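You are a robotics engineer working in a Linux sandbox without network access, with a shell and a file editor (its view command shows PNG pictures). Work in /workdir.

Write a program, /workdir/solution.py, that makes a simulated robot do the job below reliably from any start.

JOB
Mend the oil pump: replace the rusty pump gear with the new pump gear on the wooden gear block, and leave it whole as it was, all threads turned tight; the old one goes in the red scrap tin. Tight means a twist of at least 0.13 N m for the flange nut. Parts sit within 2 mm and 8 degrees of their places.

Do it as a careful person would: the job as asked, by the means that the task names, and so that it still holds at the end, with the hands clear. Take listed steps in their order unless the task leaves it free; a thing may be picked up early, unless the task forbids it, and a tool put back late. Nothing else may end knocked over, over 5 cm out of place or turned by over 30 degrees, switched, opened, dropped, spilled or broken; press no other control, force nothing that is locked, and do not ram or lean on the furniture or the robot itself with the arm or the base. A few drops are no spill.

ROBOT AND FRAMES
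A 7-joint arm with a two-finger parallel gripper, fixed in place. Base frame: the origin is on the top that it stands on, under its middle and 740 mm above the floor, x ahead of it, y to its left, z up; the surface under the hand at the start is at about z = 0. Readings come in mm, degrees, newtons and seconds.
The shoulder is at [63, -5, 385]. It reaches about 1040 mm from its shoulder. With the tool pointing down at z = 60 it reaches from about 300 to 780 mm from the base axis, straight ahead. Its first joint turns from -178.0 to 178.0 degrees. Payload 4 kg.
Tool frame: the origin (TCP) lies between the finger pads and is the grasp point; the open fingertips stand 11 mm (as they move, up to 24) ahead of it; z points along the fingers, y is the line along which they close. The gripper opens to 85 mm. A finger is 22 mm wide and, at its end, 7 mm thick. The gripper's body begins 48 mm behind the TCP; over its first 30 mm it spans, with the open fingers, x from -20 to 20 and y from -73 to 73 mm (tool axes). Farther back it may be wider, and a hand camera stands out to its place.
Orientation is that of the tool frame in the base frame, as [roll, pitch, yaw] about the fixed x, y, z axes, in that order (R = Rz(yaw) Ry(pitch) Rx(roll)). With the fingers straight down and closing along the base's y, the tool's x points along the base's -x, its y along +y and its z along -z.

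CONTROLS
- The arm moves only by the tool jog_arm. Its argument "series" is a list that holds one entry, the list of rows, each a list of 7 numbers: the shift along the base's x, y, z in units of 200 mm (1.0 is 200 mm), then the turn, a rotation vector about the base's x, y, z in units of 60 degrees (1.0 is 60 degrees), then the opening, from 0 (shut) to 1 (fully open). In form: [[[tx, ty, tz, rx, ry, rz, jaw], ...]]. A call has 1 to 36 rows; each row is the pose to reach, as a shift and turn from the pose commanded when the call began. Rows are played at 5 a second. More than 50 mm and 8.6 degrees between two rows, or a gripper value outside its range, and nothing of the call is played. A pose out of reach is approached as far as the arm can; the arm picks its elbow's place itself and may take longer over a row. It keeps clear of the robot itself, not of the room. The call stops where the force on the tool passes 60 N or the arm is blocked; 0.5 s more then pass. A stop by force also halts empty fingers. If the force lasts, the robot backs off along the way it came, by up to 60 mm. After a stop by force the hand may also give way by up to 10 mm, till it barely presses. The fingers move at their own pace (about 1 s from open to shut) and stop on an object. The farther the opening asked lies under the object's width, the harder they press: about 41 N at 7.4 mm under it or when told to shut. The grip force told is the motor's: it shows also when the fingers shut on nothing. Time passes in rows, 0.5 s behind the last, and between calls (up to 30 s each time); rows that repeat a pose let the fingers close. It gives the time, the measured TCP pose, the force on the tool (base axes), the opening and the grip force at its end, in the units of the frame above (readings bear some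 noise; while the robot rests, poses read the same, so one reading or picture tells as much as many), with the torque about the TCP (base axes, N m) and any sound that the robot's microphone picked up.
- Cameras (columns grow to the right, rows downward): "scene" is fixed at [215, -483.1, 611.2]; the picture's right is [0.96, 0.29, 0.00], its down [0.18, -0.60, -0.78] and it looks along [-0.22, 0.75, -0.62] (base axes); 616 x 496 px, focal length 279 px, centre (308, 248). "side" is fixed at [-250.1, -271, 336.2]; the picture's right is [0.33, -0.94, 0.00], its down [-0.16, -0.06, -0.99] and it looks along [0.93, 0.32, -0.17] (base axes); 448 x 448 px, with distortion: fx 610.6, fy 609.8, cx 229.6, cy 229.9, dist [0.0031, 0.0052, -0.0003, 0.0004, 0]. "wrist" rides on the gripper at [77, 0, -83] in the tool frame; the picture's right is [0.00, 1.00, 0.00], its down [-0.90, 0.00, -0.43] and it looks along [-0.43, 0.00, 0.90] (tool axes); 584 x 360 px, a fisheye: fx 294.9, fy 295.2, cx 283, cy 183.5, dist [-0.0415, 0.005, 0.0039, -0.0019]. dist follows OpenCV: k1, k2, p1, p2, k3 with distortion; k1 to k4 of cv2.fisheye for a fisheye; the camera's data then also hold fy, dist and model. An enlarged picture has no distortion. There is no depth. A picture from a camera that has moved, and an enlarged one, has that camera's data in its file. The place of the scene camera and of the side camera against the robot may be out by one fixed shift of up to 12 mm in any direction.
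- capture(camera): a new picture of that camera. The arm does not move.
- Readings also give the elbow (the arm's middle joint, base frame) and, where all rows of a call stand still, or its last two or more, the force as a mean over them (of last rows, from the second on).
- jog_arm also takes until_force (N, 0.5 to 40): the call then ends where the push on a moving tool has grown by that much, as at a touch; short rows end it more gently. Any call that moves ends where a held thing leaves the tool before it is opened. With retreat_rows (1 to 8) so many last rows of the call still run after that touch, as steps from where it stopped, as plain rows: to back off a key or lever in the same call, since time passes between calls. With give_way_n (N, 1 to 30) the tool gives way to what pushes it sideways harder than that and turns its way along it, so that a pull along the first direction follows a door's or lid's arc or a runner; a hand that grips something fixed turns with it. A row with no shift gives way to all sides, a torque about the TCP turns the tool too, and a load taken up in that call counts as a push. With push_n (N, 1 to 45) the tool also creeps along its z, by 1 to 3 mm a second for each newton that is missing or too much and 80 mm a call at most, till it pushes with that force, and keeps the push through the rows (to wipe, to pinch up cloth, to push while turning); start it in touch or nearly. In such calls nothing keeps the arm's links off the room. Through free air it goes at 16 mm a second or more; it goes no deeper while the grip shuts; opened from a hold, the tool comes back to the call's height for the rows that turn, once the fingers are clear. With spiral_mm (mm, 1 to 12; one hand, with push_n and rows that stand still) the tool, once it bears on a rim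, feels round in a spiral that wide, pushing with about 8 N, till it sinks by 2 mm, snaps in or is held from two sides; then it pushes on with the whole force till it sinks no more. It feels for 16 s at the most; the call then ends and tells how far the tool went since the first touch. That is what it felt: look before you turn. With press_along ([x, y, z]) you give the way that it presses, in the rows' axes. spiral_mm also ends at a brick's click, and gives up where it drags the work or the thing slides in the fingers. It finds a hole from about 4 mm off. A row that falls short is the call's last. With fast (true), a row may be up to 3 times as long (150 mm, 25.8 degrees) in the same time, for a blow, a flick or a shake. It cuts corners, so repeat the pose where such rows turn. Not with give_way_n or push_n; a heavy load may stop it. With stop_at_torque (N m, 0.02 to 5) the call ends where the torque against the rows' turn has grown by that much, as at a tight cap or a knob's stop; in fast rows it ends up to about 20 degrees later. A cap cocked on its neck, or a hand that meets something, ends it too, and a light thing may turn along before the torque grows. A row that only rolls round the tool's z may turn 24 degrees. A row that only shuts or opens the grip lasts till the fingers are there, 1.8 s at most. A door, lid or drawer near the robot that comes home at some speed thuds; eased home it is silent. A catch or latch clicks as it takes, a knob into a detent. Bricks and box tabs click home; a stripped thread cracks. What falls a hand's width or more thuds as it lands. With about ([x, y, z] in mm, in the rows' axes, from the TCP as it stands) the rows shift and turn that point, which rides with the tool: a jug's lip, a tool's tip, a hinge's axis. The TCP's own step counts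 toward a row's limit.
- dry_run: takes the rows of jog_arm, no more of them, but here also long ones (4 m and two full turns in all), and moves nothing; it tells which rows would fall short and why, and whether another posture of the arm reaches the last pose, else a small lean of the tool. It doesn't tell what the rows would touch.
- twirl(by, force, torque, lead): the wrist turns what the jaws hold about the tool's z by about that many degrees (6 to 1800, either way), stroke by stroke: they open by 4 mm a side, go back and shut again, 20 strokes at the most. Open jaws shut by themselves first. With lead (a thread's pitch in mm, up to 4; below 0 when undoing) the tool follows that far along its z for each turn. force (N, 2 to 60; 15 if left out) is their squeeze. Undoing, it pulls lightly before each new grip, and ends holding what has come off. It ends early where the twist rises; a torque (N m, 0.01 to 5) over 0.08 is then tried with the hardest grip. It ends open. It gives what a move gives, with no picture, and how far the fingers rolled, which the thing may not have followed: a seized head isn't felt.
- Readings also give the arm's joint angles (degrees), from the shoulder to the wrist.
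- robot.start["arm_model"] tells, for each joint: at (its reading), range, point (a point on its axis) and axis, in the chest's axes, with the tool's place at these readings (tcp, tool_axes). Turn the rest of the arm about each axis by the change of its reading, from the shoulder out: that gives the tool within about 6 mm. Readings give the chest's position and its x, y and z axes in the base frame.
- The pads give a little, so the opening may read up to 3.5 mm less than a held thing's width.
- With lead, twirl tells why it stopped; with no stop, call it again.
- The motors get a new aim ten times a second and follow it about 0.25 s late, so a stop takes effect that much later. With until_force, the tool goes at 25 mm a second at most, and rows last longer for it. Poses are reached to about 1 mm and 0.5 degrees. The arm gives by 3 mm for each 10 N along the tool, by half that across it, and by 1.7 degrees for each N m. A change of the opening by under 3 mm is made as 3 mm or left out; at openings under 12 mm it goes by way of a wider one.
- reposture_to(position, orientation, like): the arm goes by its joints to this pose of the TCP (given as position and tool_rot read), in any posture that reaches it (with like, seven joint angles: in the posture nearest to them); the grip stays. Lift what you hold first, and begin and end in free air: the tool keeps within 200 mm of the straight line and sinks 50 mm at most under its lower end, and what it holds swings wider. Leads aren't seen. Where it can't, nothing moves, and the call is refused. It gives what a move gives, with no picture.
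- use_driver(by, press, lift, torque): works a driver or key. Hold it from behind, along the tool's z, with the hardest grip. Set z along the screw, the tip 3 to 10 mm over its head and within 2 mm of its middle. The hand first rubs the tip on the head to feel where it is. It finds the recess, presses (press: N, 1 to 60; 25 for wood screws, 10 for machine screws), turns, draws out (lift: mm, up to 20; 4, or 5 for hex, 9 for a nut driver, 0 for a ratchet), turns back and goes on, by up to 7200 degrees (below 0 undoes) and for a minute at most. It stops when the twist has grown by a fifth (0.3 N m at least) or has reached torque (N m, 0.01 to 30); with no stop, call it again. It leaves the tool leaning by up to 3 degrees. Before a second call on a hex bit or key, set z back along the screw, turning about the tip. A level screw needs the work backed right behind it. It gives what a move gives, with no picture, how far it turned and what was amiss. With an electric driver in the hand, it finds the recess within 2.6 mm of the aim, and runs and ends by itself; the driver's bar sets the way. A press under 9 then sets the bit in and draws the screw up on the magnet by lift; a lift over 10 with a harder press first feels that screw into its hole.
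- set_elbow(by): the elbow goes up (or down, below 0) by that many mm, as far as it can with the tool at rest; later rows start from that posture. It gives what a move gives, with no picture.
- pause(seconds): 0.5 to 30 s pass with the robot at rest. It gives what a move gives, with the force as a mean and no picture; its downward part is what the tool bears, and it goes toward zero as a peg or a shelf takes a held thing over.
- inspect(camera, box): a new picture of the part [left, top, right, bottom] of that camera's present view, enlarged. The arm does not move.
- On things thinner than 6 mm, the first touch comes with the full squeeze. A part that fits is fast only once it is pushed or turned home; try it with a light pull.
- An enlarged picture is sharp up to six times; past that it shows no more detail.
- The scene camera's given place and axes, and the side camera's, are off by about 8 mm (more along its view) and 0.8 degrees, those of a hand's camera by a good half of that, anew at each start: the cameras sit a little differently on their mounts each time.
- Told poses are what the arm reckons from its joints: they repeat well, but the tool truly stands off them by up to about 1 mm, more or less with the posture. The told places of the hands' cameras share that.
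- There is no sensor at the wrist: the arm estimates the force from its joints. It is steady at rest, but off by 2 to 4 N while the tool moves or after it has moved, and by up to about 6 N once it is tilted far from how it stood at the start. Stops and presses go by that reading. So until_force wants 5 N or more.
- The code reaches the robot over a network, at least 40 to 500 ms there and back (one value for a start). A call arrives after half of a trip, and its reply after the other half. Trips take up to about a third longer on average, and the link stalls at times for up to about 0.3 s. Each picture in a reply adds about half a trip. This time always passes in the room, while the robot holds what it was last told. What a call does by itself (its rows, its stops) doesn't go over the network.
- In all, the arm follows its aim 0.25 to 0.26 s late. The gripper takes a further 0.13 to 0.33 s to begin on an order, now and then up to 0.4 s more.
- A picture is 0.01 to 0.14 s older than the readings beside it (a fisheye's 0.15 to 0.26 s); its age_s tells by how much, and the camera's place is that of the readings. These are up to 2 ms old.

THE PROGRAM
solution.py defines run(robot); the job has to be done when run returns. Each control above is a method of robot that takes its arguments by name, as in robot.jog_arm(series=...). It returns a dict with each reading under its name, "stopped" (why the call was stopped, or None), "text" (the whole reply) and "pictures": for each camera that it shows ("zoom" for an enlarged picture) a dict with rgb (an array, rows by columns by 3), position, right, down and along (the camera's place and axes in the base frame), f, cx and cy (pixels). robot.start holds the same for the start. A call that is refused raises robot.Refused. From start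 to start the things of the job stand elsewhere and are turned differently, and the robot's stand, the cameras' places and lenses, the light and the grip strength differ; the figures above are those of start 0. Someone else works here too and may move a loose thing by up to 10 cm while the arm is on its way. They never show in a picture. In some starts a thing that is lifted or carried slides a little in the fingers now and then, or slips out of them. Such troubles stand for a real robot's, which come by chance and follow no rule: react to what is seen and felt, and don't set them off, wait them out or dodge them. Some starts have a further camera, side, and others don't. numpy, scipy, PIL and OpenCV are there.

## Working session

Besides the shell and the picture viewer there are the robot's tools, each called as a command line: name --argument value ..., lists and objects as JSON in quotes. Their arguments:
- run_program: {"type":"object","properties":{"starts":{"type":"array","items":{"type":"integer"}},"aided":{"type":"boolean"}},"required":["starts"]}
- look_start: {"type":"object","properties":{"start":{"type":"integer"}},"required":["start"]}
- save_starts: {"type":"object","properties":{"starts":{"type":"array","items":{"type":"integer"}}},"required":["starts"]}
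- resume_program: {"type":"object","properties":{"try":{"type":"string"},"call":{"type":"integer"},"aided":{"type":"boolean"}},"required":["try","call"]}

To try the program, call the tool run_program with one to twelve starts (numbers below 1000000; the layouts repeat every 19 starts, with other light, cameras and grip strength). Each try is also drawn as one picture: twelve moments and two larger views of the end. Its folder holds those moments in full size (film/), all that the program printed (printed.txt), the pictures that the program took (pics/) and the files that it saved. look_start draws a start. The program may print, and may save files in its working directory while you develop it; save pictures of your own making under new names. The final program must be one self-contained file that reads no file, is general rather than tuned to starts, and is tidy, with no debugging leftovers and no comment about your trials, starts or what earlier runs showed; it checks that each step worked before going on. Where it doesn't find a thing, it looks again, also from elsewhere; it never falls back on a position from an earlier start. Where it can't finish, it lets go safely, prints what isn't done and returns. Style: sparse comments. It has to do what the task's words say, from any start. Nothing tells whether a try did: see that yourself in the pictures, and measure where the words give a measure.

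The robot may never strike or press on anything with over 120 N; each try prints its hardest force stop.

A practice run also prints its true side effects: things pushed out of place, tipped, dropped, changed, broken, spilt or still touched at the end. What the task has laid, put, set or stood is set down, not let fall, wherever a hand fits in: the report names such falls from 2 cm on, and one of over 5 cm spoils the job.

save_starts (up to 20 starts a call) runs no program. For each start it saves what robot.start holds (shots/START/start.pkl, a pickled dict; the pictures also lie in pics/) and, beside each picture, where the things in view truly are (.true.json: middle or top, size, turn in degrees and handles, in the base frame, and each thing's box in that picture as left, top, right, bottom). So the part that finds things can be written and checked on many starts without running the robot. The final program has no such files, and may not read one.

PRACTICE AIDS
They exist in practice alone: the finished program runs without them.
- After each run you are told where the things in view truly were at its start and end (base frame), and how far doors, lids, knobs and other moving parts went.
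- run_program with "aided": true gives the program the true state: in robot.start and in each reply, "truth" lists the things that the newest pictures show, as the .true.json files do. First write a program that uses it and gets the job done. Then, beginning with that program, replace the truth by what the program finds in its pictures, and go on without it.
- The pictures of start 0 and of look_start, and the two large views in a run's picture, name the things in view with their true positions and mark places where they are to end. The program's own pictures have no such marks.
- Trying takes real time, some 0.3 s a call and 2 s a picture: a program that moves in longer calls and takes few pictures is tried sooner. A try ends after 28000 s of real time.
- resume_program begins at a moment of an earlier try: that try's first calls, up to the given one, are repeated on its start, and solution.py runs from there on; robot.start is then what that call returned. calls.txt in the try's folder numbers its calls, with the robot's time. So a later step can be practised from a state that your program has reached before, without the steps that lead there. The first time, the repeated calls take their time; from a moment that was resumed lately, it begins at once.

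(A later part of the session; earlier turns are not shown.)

View /workdir/v/scene0.png

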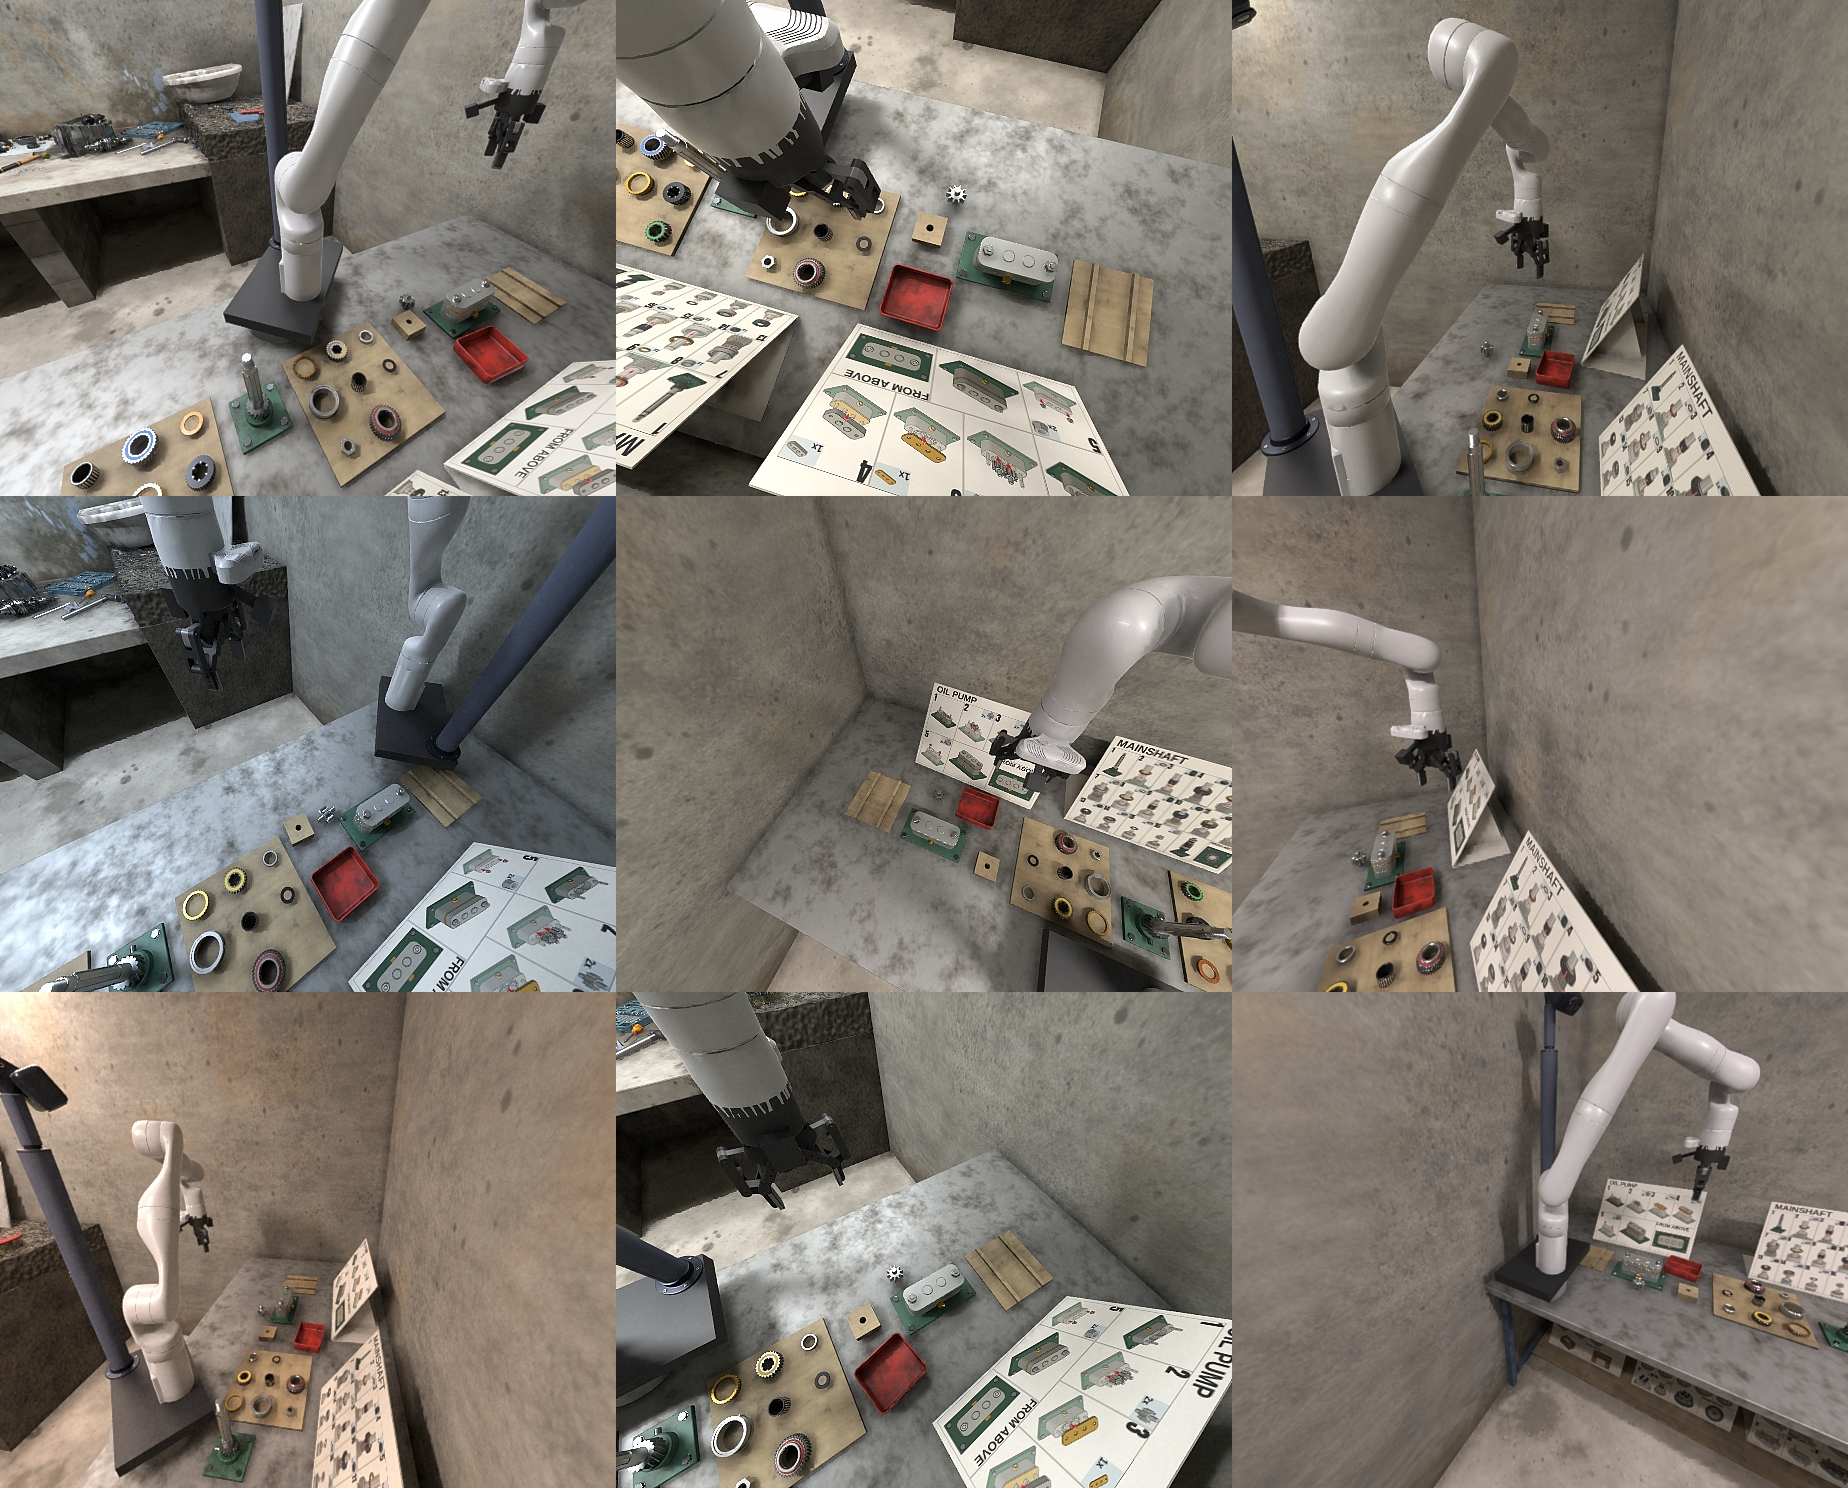

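View /workdir/v/wrist0.png

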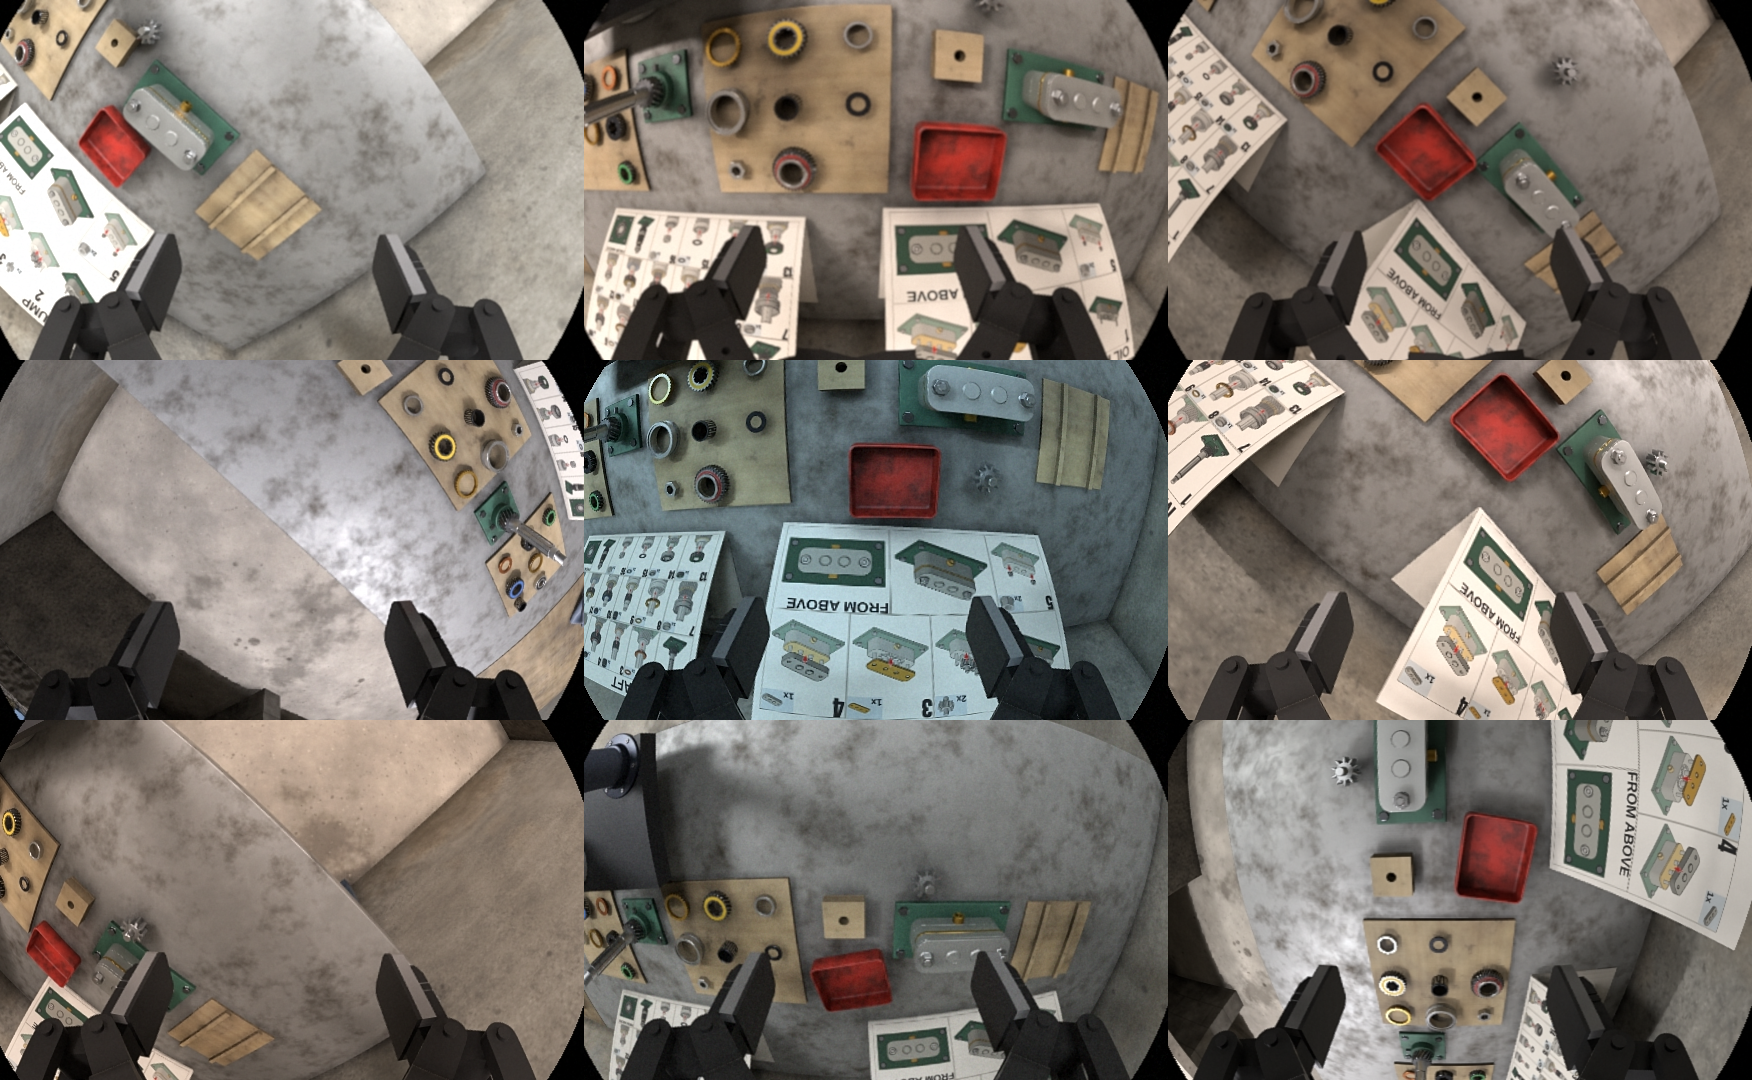

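```bash
cd /workdir; cat > lib0.py <<'EOF'
import numpy as np, cv2, pickle
from scipy.spatial.transform import Rotation as Rot

def down(yaw):
    """tool pointing down, camera side (tool x) toward azimuth yaw"""
    a=np.radians(yaw); x=np.array([np.cos(a),np.sin(a),0]); z=np.array([0,0,-1.])
    return np.column_stack([x,np.cross(z,x),z])
class Arm:
    def __init__(s,robot):
        s.r=robot; s.last=robot.start; s.jaw=min(1,robot.start['width']/85); s.n=0
    @property
    def p(s): return np.array(s.last['position'],float)
    @property
    def R(s): return Rot.from_euler('xyz',s.last['tool_rot'],degrees=True).as_matrix()
    def go(s,p=None,R=None,w=None,step=40,astep=8,hold=0,**kw):
        p=s.p if p is None else np.array(p,float); R=s.R if R is None else R
        if w is not None: s.jaw=w/85
        d=p-s.p; rv=Rot.from_matrix(R@s.R.T).as_rotvec(degrees=True)
        n=int(max(1,np.ceil(np.linalg.norm(d)/step),np.ceil(np.linalg.norm(rv)/astep)))
        rows=[[*(d*k/n/200),*(rv*k/n/60),s.jaw] for k in range(1,n+1)]
        rows+= [rows[-1]]*hold
        s.last=s.r.jog_arm(series=[[list(map(float,r)) for r in rows]],**kw)
        return s.last
    def cap(s,cam='wrist',box=None):
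        r=s.r.capture(camera=cam) if box is None else s.r.inspect(camera=cam,box=box)
        return r
EOF
cat lib0.py > solution.py; cat >> solution.py <<'EOF'
def run(robot):
    a=Arm(robot)
    def show(r,tag):
        print(tag, r['text'], list(r.get('pictures',{})))
    r=a.go([474,134,220],down(-135)); show(r,'m1')
    r=a.cap(); show(r,'c1')
    r=a.cap(box=[200,100,380,240]); show(r,'c2')
    print({k:v for k,v in r['pictures']['zoom'].items() if k!='rgb'}, r['pictures']['zoom']['rgb'].shape)
    r=a.cap('side',box=[270,150,448,400]); show(r,'c3')
    r=a.go([474,134,130],down(-135)); show(r,'m1')
    r=a.cap(); r=a.cap(box=[130,60,430,300])
    r=a.go([474,134,130],down(135)); show(r,'m1')
    r=a.cap(); r=a.cap(box=[130,60,430,300])
    r=a.go([400,103,130],down(180)); 
    r=a.go([345,103,110],down(180)); show(r,'m1')
    r=a.cap(); r=a.cap(box=[200,100,380,240])
    r=a.cap('side',box=[50,350,130,440]);
    r=a.cap('side',box=[70,280,210,410]);
    r=a.go([450,50,330],down(135)); show(r,'m1')
    r=a.go([600,-20,330],down(135)); show(r,'m1')
    r=a.cap(); r=a.cap(box=[100,40,480,340])
EOF
```

```text
(no output)
```

run_program --starts '[0]' --aided true

```text
start 0: the program ran to its end; ended at 18 s after 20 calls; force stops 0; side effects: none; picture: runs/003_start0/film.png
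truly, at the start (base frame, mm): pump gear middle [325.0, 103.0, 28.0], turned 9.0 degrees; brass wear plate middle [474.0, 134.0, 55.0], turned -135.0 degrees; pump cover middle [474.0, 134.0, 69.0], turned -135.0 degrees; flange nut middle [513.0, 174.0, 82.0], turned -135.0 degrees; flange nut middle [434.0, 95.0, 82.0], turned -135.0 degrees; scrap top [512.0, 3.0, 4.0], turned -141.0 degrees; ribbed wooden rest middle [647.0, 258.0, 8.0], turned -135.0 degrees
truly, at the end (base frame, mm): pump gear middle [325.0, 103.0, 28.0], turned 9.0 degrees; brass wear plate middle [474.0, 134.0, 55.0], turned -135.0 degrees; pump cover middle [474.0, 134.0, 69.0], turned -135.0 degrees; flange nut middle [513.0, 174.0, 82.0], turned -135.0 degrees; flange nut middle [434.0, 95.0, 82.0], turned -135.0 degrees; scrap top [512.0, 3.0, 4.0], turned -141.0 degrees; oil pump leaflet middle [617.0, -171.0, 133.0], turned -136.0 degrees; red scrap tin middle [512.0, 3.0, 18.0], turned -141.0 degrees; wooden gear block middle [332.0, 35.0, 13.0], turned -135.0 degrees; ribbed wooden rest middle [647.0, 258.0, 8.0], turned -135.0 degrees; black lock washer middle [293.0, -96.0, 19.0], turned 8.0 degrees
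.0, 0.0], [0.0, 1.0, 0.0], [0.0, 0.0, 1.0]] []
c1 taken ['wrist']
c2 3.03 times; it has an f, cx and cy of its own ['zoom']
{'position': array([421.5,  79.5, 303.1]), 'right': array([-7.082e-01,  7.061e-01,  7.000e-04]), 'down': array([0.6383, 0.6398, 0.4282]), 'along': array([ 0.3019,  0.3036, -0.9037]), 'f': 893.1, 'cx': 267.5, 'cy': 337.4, 'age_s': 0.201} (584, 584, 3)
c3 1.79 times; it has an f, cx and cy of its own ['zoom']
m1 time: 4.5
position: [474.0, 134.0, 129.4]
tool_rot: [-179.9, 0.1, -135.4]
wrist_force: [-1.0, 0.8, 0.7]
torque: [-0.18, 0.07, -0.08]
width: 85.3
grasp_force: 0.1
joint angles: [-10.7, 49.9, -44.8, 107.4, 50.3, 44.6, 162.3]
elbow: [371.8, -67.1, 658.8]
joints allow a turn about the tool's z of: [360.0, -30.0]
chest position: [-0.0, 0.1, 384.8]
chest axes: [[1.0, 0.0, 0.0], [0.0, 1.0, 0.0], [0.0, 0.0, 1.0]] []
m1 time: 8.3
position: [474.3, 134.4, 130.4]
tool_rot: [179.9, 0.0, 135.2]
wrist_force: [-1.6, 0.0, -0.9]
torque: [0.01, -0.11, 0.09]
width: 85.3
grasp_force: 0.1
joint angles: [2.0, 42.8, -23.5, 107.7, 28.1, 35.1, 91.9]
elbow: [344.1, 4.0, 695.0]
joints allow a turn about the tool's z of: [350.0, -120.0]
chest position: [-0.0, 0.1, 384.8]
chest axes: [[1.0, 0.0, 0.0], [0.0, 1.0, 0.0], [0.0, 0.0, 1.0]] []
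m1 time: 12.1
position: [345.1, 103.5, 110.9]
tool_rot: [-180.0, 0.1, 179.9]
wrist_force: [-0.1, 0.7, 0.9]
torque: [-0.05, 0.07, -0.06]
width: 85.3
grasp_force: 0.0
joint angles: [3.3, 37.8, -22.2, 133.1, 50.7, 17.4, 109.4]
elbow: [315.9, 9.1, 718.8]
joints allow a turn about the tool's z of: [360.0, -90.0]
chest position: [-0.0, 0.1, 384.8]
chest axes: [[1.0, 0.0, 0.0], [0.0, 1.0, 0.0], [0.0, 0.0, 1.0]] []
m1 time: 15.7
position: [449.6, 49.4, 329.4]
tool_rot: [-179.9, -0.2, 135.0]
wrist_force: [-0.3, -0.2, -0.1]
torque: [-0.04, 0.0, -0.02]
width: 85.3
grasp_force: 0.1
joint angles: [-21.9, 20.7, -38.8, 101.3, 14.3, 63.2, 113.4]
elbow: [192.0, -59.9, 779.9]
joints allow a turn about the tool's z of: [310.0, -120.0]
chest position: [-0.0, 0.1, 384.8]
chest axes: [[1.0, 0.0, 0.0], [0.0, 1.0, 0.0], [0.0, 0.0, 1.0]] []
m1 time: 17.5
position: [599.9, -19.8, 329.4]
tool_rot: [-179.8, 0.0, 135.1]
wrist_force: [-0.4, 0.5, -1.4]
torque: [-0.07, 0.18, -0.04]
width: 85.3
grasp_force: 0.1
joint angles: [-19.6, 39.0, -33.5, 71.2, 21.1, 75.9, 122.1]
elbow: [305.0, -94.1, 713.8]
joints allow a turn about the tool's z of: [350.0, -70.0]
chest position: [-0.0, 0.1, 384.8]
chest axes: [[1.0, 0.0, 0.0], [0.0, 1.0, 0.0], [0.0, 0.0, 1.0]] []
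```

```bash
cd /workdir; ls runs/003_start0 runs/003_start0/*/; cat runs/003_start0/calls.txt; head -20 runs/003_start0/printed.txt
cat > mont.py <<'EOF'
import sys
from PIL import Image
def mont(files,out,n=3,scale=1.0):
    ims=[Image.open(f).convert('RGB') for f in files]
    if scale!=1: ims=[i.resize((int(i.width*scale),int(i.height*scale)),Image.LANCZOS) for i in ims]
    w=max(i.width for i in ims); h=max(i.height for i in ims)
    M=Image.new('RGB',(w*min(n,len(ims)),h*((len(ims)+n-1)//n)))
    for i,im in enumerate(ims): M.paste(im,((i%n)*w,(i//n)*h))
    M.save(out)
if __name__=='__main__':
    mont(sys.argv[4:],sys.argv[1],int(sys.argv[2]),float(sys.argv[3]))
EOF
python3 mont.py v/a.png 3 1 runs/003_start0/pics/*zoom*.png
```

```text
runs/003_start0:
calls.txt
film
film.png
pics
printed.txt
solution.py

runs/003_start0/film/:
00_0s.png
01_0s.png
02_5s.png
03_5s.png
04_5s.png
05_11s.png
06_11s.png
07_18s.png
08_18s.png
09_18s.png
10_18s.png
11_18s.png

runs/003_start0/pics/:
000_scene.json
000_scene.png
000_side.json
000_side.png
000_wrist.json
000_wrist.png
002_wrist.json
002_wrist.png
003_zoom.json
003_zoom.png
004_zoom.json
004_zoom.png
006_wrist.json
006_wrist.png
007_zoom.json
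007_zoom.png
010_wrist.json
010_wrist.png
011_zoom.json
011_zoom.png
015_wrist.json
015_wrist.png
016_zoom.json
016_zoom.png
017_zoom.json
017_zoom.png
018_zoom.json
018_zoom.png
022_wrist.json
022_wrist.png
023_zoom.json
023_zoom.png
1 1.9 s jog_arm
2 2.2 s capture
3 2.5 s inspect
4 2.9 s inspect
5 4.5 s jog_arm
6 4.7 s capture
7 5.1 s inspect
8 8.3 s jog_arm
9 8.6 s capture
10 8.9 s inspect
11 11.0 s jog_arm
12 12.1 s jog_arm
13 12.4 s capture
14 12.7 s inspect
15 13.1 s inspect
16 13.4 s inspect
17 15.7 s jog_arm
18 17.5 s jog_arm
19 17.8 s capture
20 18.1 s inspect
m1 time: 1.9
position: [473.7, 134.2, 220.1]
tool_rot: [179.9, -0.1, -134.7]
wrist_force: [-0.6, -0.2, 0.4]
torque: [-0.04, 0.13, 0.09]
width: 85.3
grasp_force: 0.0
joint angles: [-12.5, 39.1, -46.8, 103.1, 34.9, 53.5, 175.6]
elbow: [314.0, -64.1, 714.2]
joints allow a turn about the tool's z of: [360.0, -30.0]
chest position: [-0.0, 0.1, 384.8]
chest axes: [[1.0, 0.0, 0.0], [0.0, 1.0, 0.0], [0.0, 0.0, 1.0]] []
c1 taken ['wrist']
c2 3.03 times; it has an f, cx and cy of its own ['zoom']
{'position': array([421.5,  79.5, 303.1]), 'right': array([-7.082e-01,  7.061e-01,  7.000e-04]), 'down': array([0.6383, 0.6398, 0.4282]), 'along': array([ 0.3019,  0.3036, -0.9037]), 'f': 893.1, 'cx': 267.5, 'cy': 337.4, 'age_s': 0.201} (584, 584, 3)
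c3 1.79 times; it has an f, cx and cy of its own ['zoom']
m1 time: 4.5
position: [474.0, 134.0, 129.4]
tool_rot: [-179.9, 0.1, -135.4]
wrist_force: [-1.0, 0.8, 0.7]
```

View /workdir/v/a.png

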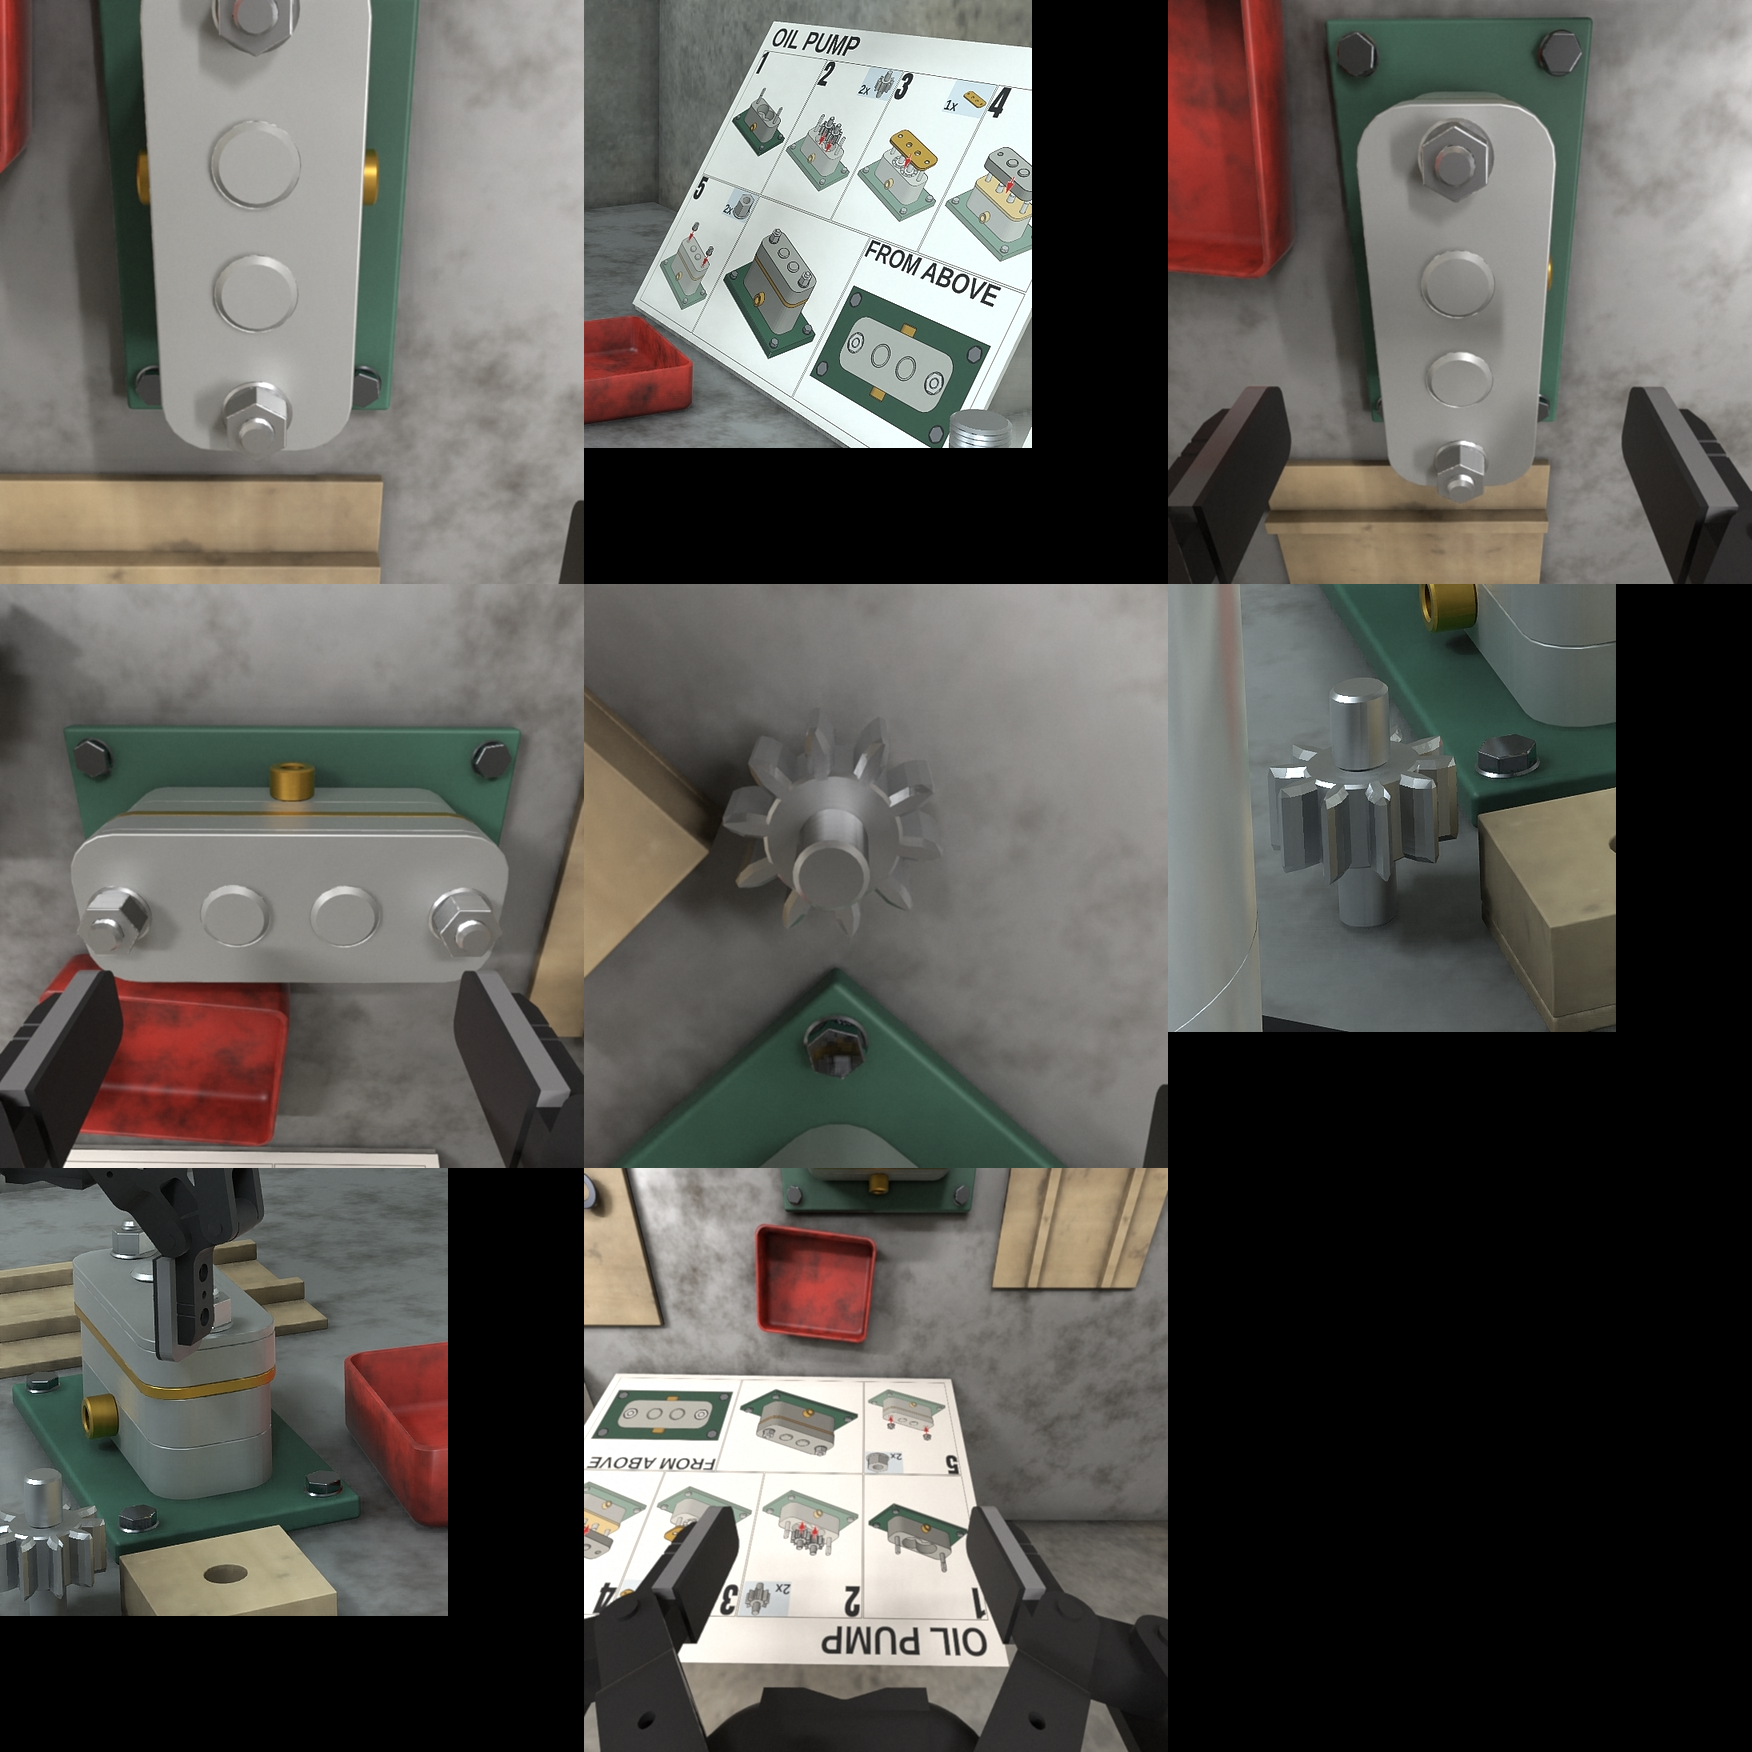

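```bash
cd /workdir; cat lib0.py > solution.py; cat >> solution.py <<'EOF'
def brief(r): return r['position'],r['tool_rot'],r['wrist_force'],r['torque'],r['width'],r['grasp_force'],r['stopped'],r['time'],r['joint angles']
def run(robot):
    a=Arm(robot)
    C=np.array([473.76,134.35,0]); ax=np.array([-1,-1,0])/2**.5
    n1=C+56*ax
    T=n1+[0,0,130]; R=down(165)
    print(brief(a.go(T,R,w=40)))
    for i in range(4):
        print('corr',np.round(T-a.p,2),brief(a.go(T,R)))
    print(brief(robot.pause(seconds=1)))
    a.cap(box=[220,130,350,260])
    T=n1+[0,0,101]
    print(brief(a.go(T,R,step=15)))
    for i in range(2):
        print('corr',np.round(T-a.p,2),brief(a.go(T,R)))
    a.cap(box=[200,130,370,300])
    a.cap('side',box=[90,280,170,360])
    print(brief(a.go(w=0,hold=6)))
    a.cap(box=[200,130,370,300])
    a.cap('side',box=[90,280,170,360])
    r=robot.twirl(by=-360,force=40,lead=-1.5); a.last=r
    print(r['text']); print(r.keys())
    a.cap(box=[200,130,370,300])
    a.cap('side',box=[90,280,170,360])
    print([t for t in a.cap()['truth'] if 'nut' in t['name']])
EOF
```

```text
(no output)
```

run_program --starts '[0]' --aided true

```text
start 0: the program ran to its end; ended at 54 s after 19 calls; force stops 0; side effects: none; picture: runs/004_start0/film.png
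truly, at the start (base frame, mm): pump gear middle [325.0, 103.0, 28.0], turned 9.0 degrees; brass wear plate middle [474.0, 134.0, 55.0], turned -135.0 degrees; pump cover middle [474.0, 134.0, 69.0], turned -135.0 degrees; flange nut middle [513.0, 174.0, 82.0], turned -135.0 degrees; flange nut middle [434.0, 95.0, 82.0], turned -135.0 degrees; scrap top [512.0, 3.0, 4.0], turned -141.0 degrees; ribbed wooden rest middle [647.0, 258.0, 8.0], turned -135.0 degrees
truly, at the end (base frame, mm): pump gear middle [325.0, 103.0, 28.0], turned 9.0 degrees; brass wear plate middle [474.0, 134.0, 55.0], turned -135.0 degrees; pump cover middle [474.0, 134.0, 69.0], turned -135.0 degrees; flange nut middle [513.0, 174.0, 82.0], turned -135.0 degrees; flange nut middle [434.0, 95.0, 84.0], turned -135.0 degrees; scrap top [512.0, 3.0, 4.0], turned -141.0 degrees; wooden gear block middle [332.0, 35.0, 13.0], turned -135.0 degrees; red scrap tin middle [512.0, 3.0, 18.0], turned -141.0 degrees; black lock washer middle [293.0, -96.0, 19.0], turned 8.0 degrees; distance sleeve middle [233.0, -35.0, 15.0], turned -25.0 degrees; ribbed wooden rest middle [647.0, 258.0, 8.0], turned -135.0 degrees; oil pump leaflet middle [617.0, -171.0, 133.0], turned -136.0 degrees; needle bearing middle [233.0, -156.0, 22.0], turned -124.0 degrees; yellow-ringed gear middle [173.0, -95.0, 18.0], turned -36.0 degrees; left gear board middle [233.0, -156.0, 9.0], turned -135.0 degrees; red-ringed gear middle [293.0, -216.0, 22.0], turned -113.0 degrees
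8], 40.7, 0.0, None, 2.3, [11.4, 36.7, -3.6, 117.9, 4.9, 25.5, 146.4])
corr [ 0.56 -0.35  0.4 ] ([434.9, 94.7, 130.1], [-180.0, 0.1, 165.1], [0.5, 0.0, 0.2], [-0.01, 0.32, 0.05], 40.7, 0.2, None, 3.2, [11.5, 36.7, -3.5, 117.7, 5.0, 25.7, 146.4])
corr [-0.74  0.05 -0.1 ] ([433.8, 94.4, 129.8], [-180.0, 0.1, 165.1], [0.5, 0.1, -0.1], [-0.02, 0.31, 0.03], 40.7, 0.0, None, 4.1, [11.5, 36.6, -3.5, 118.0, 5.0, 25.5, 146.3])
corr [0.36 0.35 0.2 ] ([434.2, 95.0, 129.9], [-179.8, -0.3, 164.8], [-0.2, -0.6, 0.1], [0.04, 0.17, -0.02], 40.7, 0.1, None, 5.0, [11.6, 36.8, -3.4, 117.4, 4.8, 26.2, 146.0])
corr [-0.04 -0.25  0.1 ] ([434.2, 95.0, 130.1], [179.9, 0.2, 164.8], [-0.2, -0.3, 0.6], [0.03, 0.15, -0.03], 40.7, 0.0, None, 6.0, [11.6, 36.6, -3.5, 118.0, 4.9, 25.3, 146.0])
([434.3, 95.0, 130.3], [179.9, 0.2, 164.8], [-0.2, -0.3, 0.5], [0.05, 0.15, -0.04], 40.7, 0.1, None, 7.7, [11.6, 36.6, -3.5, 118.0, 4.9, 25.3, 146.0])
([434.5, 95.2, 102.4], [180.0, -0.1, 165.3], [-0.8, -0.2, 4.8], [0.05, 0.17, 0.06], 40.7, 0.5, None, 9.2, [11.7, 40.6, -3.3, 118.2, 5.9, 21.4, 145.6])
corr [-0.34 -0.45 -1.4 ] ([434.4, 95.1, 102.1], [179.8, 0.0, 164.9], [-1.9, 0.6, 6.7], [0.07, 0.16, 0.06], 40.7, 1.1, None, 10.1, [11.4, 40.6, -3.5, 118.5, 5.7, 21.0, 145.6])
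corr [-0.24 -0.35 -1.1 ] ([434.2, 94.8, 101.8], [179.6, 0.0, 165.0], [-2.2, 1.1, 8.6], [0.11, 0.13, 0.09], 40.7, 1.1, None, 11.1, [11.2, 40.6, -3.6, 118.6, 5.7, 20.8, 145.7])
([435.0, 94.6, 101.5], [-180.0, 0.1, 165.0], [0.5, -0.2, 7.7], [0.11, 0.32, -0.06], 19.6, 40.3, None, 14.5, [11.7, 40.7, -3.2, 118.2, 5.9, 21.1, 145.3])
time: 52.9
position: [434.5, 94.5, 103.9]
tool_rot: [180.0, -0.2, 165.0]
wrist_force: [-1.1, 0.2, 0.5]
mean force: [-1.04, 0.19, 0.53]
torque: [-0.09, -0.11, 0.0]
width: 29.5
grasp_force: 0.1
joint angles: [-0.6, 42.7, -20.6, 117.7, 33.5, 25.5, 119.3]
elbow: [342.9, -9.0, 696.2]
chest position: [-0.0, 0.1, 384.8]
chest axes: [[1.0, 0.0, 0.0], [0.0, 1.0, 0.0], [0.0, 0.0, 1.0]]
fingers rolled: -360.0
strokes: 3
dict_keys(['stopped', 'text', 'time', 'position', 'tool_rot', 'wrist_force', 'mean force', 'torque', 'width', 'grasp_force', 'joint angles', 'elbow', 'chest position', 'chest axes', 'fingers rolled', 'strokes', 'truth', 'pictures'])
[{'name': 'flange nut', 'centre': [513.0, 174.0, 82.0], 'size': [21.0, 21.0, 12.0], 'yaw': -135.0, 'tilt': 0, 'foot_top_z': [76.0, 88.0]}, {'name': 'flange nut', 'centre': [434.0, 95.0, 84.0], 'size': [21.0, 21.0, 12.0], 'yaw': -135.0, 'tilt': 0, 'foot_top_z': [78.0, 90.0]}]
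```

```bash
cd /workdir; python3 mont.py v/a.png 4 0.8 runs/004_start0/pics/*zoom*.png
```

```text
(no output)
```

View /workdir/v/a.png

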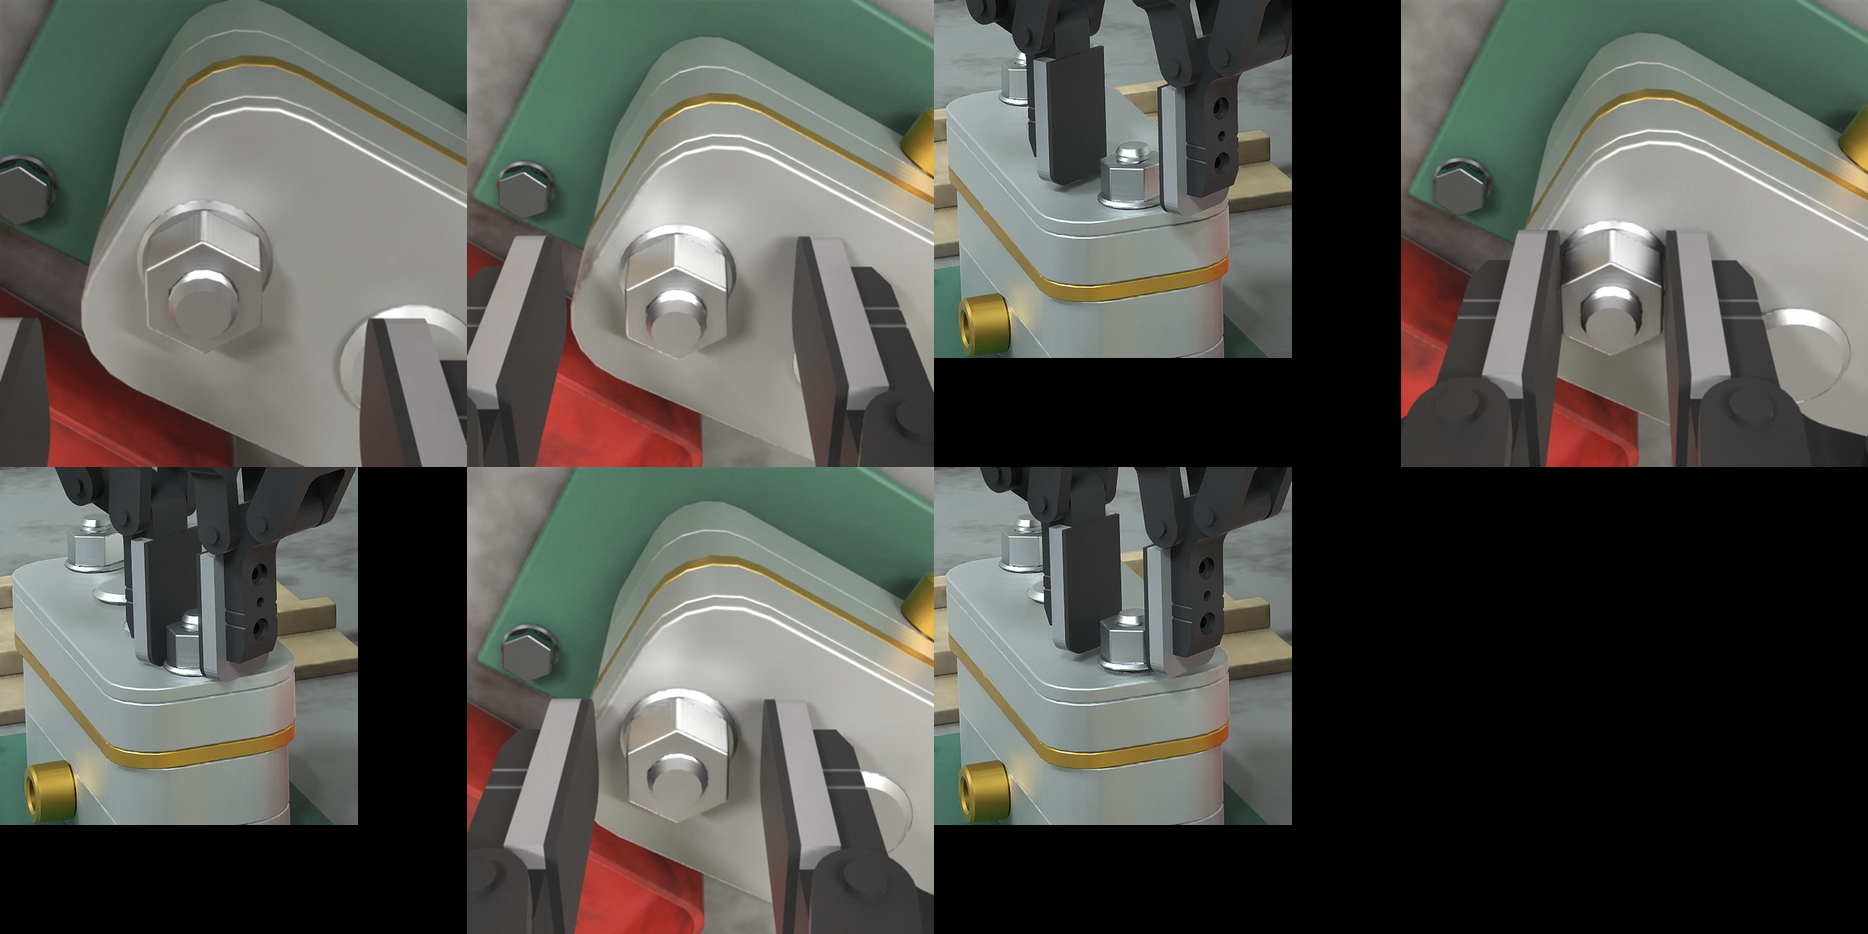

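```bash
cd /workdir; cat lib0.py > solution.py; cat >> solution.py <<'EOF'
def brief(r): return r['position'],r['tool_rot'],r['wrist_force'],r['width'],r['grasp_force'],r['stopped'],r['time']
def run(robot):
    a=Arm(robot)
    C=np.array([473.76,134.35,0]); ax=np.array([-1,-1,0])/2**.5; ay=np.array([1,-1,0])/2**.5
    rest=C-210*ax+35*ay
    def tr(name):
        return [(t['centre'],t['yaw'],t['tilt'],t['foot_top_z']) for t in a.cap()['truth'] if name in t['name']]
    for k,sg in enumerate((1,-1)):
        n1=C+56*ax*sg
        R=down(165)
        a.go(n1+[0,0,140],R,w=32)
        a.go(n1+[0,0,112],R,step=15)
        print(brief(a.go(n1+[0,0,104.5],R,step=15)))
        print(brief(a.go(w=0,hold=2)))
        for i in range(4):
            r=robot.twirl(by=-720,force=30,lead=-1.5 if k==0 else -2); a.last=r
            print(brief(r), r['text'].split('\n')[-3:])
            print(tr('nut'))
            if r['grasp_force']>3: break
        a.cap(box=[220,170,350,300])
        a.cap('side',box=[90,270,170,350])
        a.jaw=0
        print(brief(a.go(a.p+[0,0,30],step=10)))
        a.cap(box=[220,170,350,300])
        a.cap('side',box=[90,270,170,350])
        P=rest+65*ax+30*sg*ay
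        a.go(P+[0,0,140],R)
        a.go(P+[0,0,50],R)
        print(brief(a.go(P+[0,0,25],R,until_force=6)))
        print(brief(a.go(w=32,hold=2)))
        a.go(a.p+[0,0,30]); a.cap(box=[220,130,350,260])
        a.go(P+[0,0,140],R)
        print(tr('nut'))
    a.go(C+[0,0,140],down(135),w=85)
    a.cap(box=[160,100,410,300])
EOF
```

```text
(no output)
```

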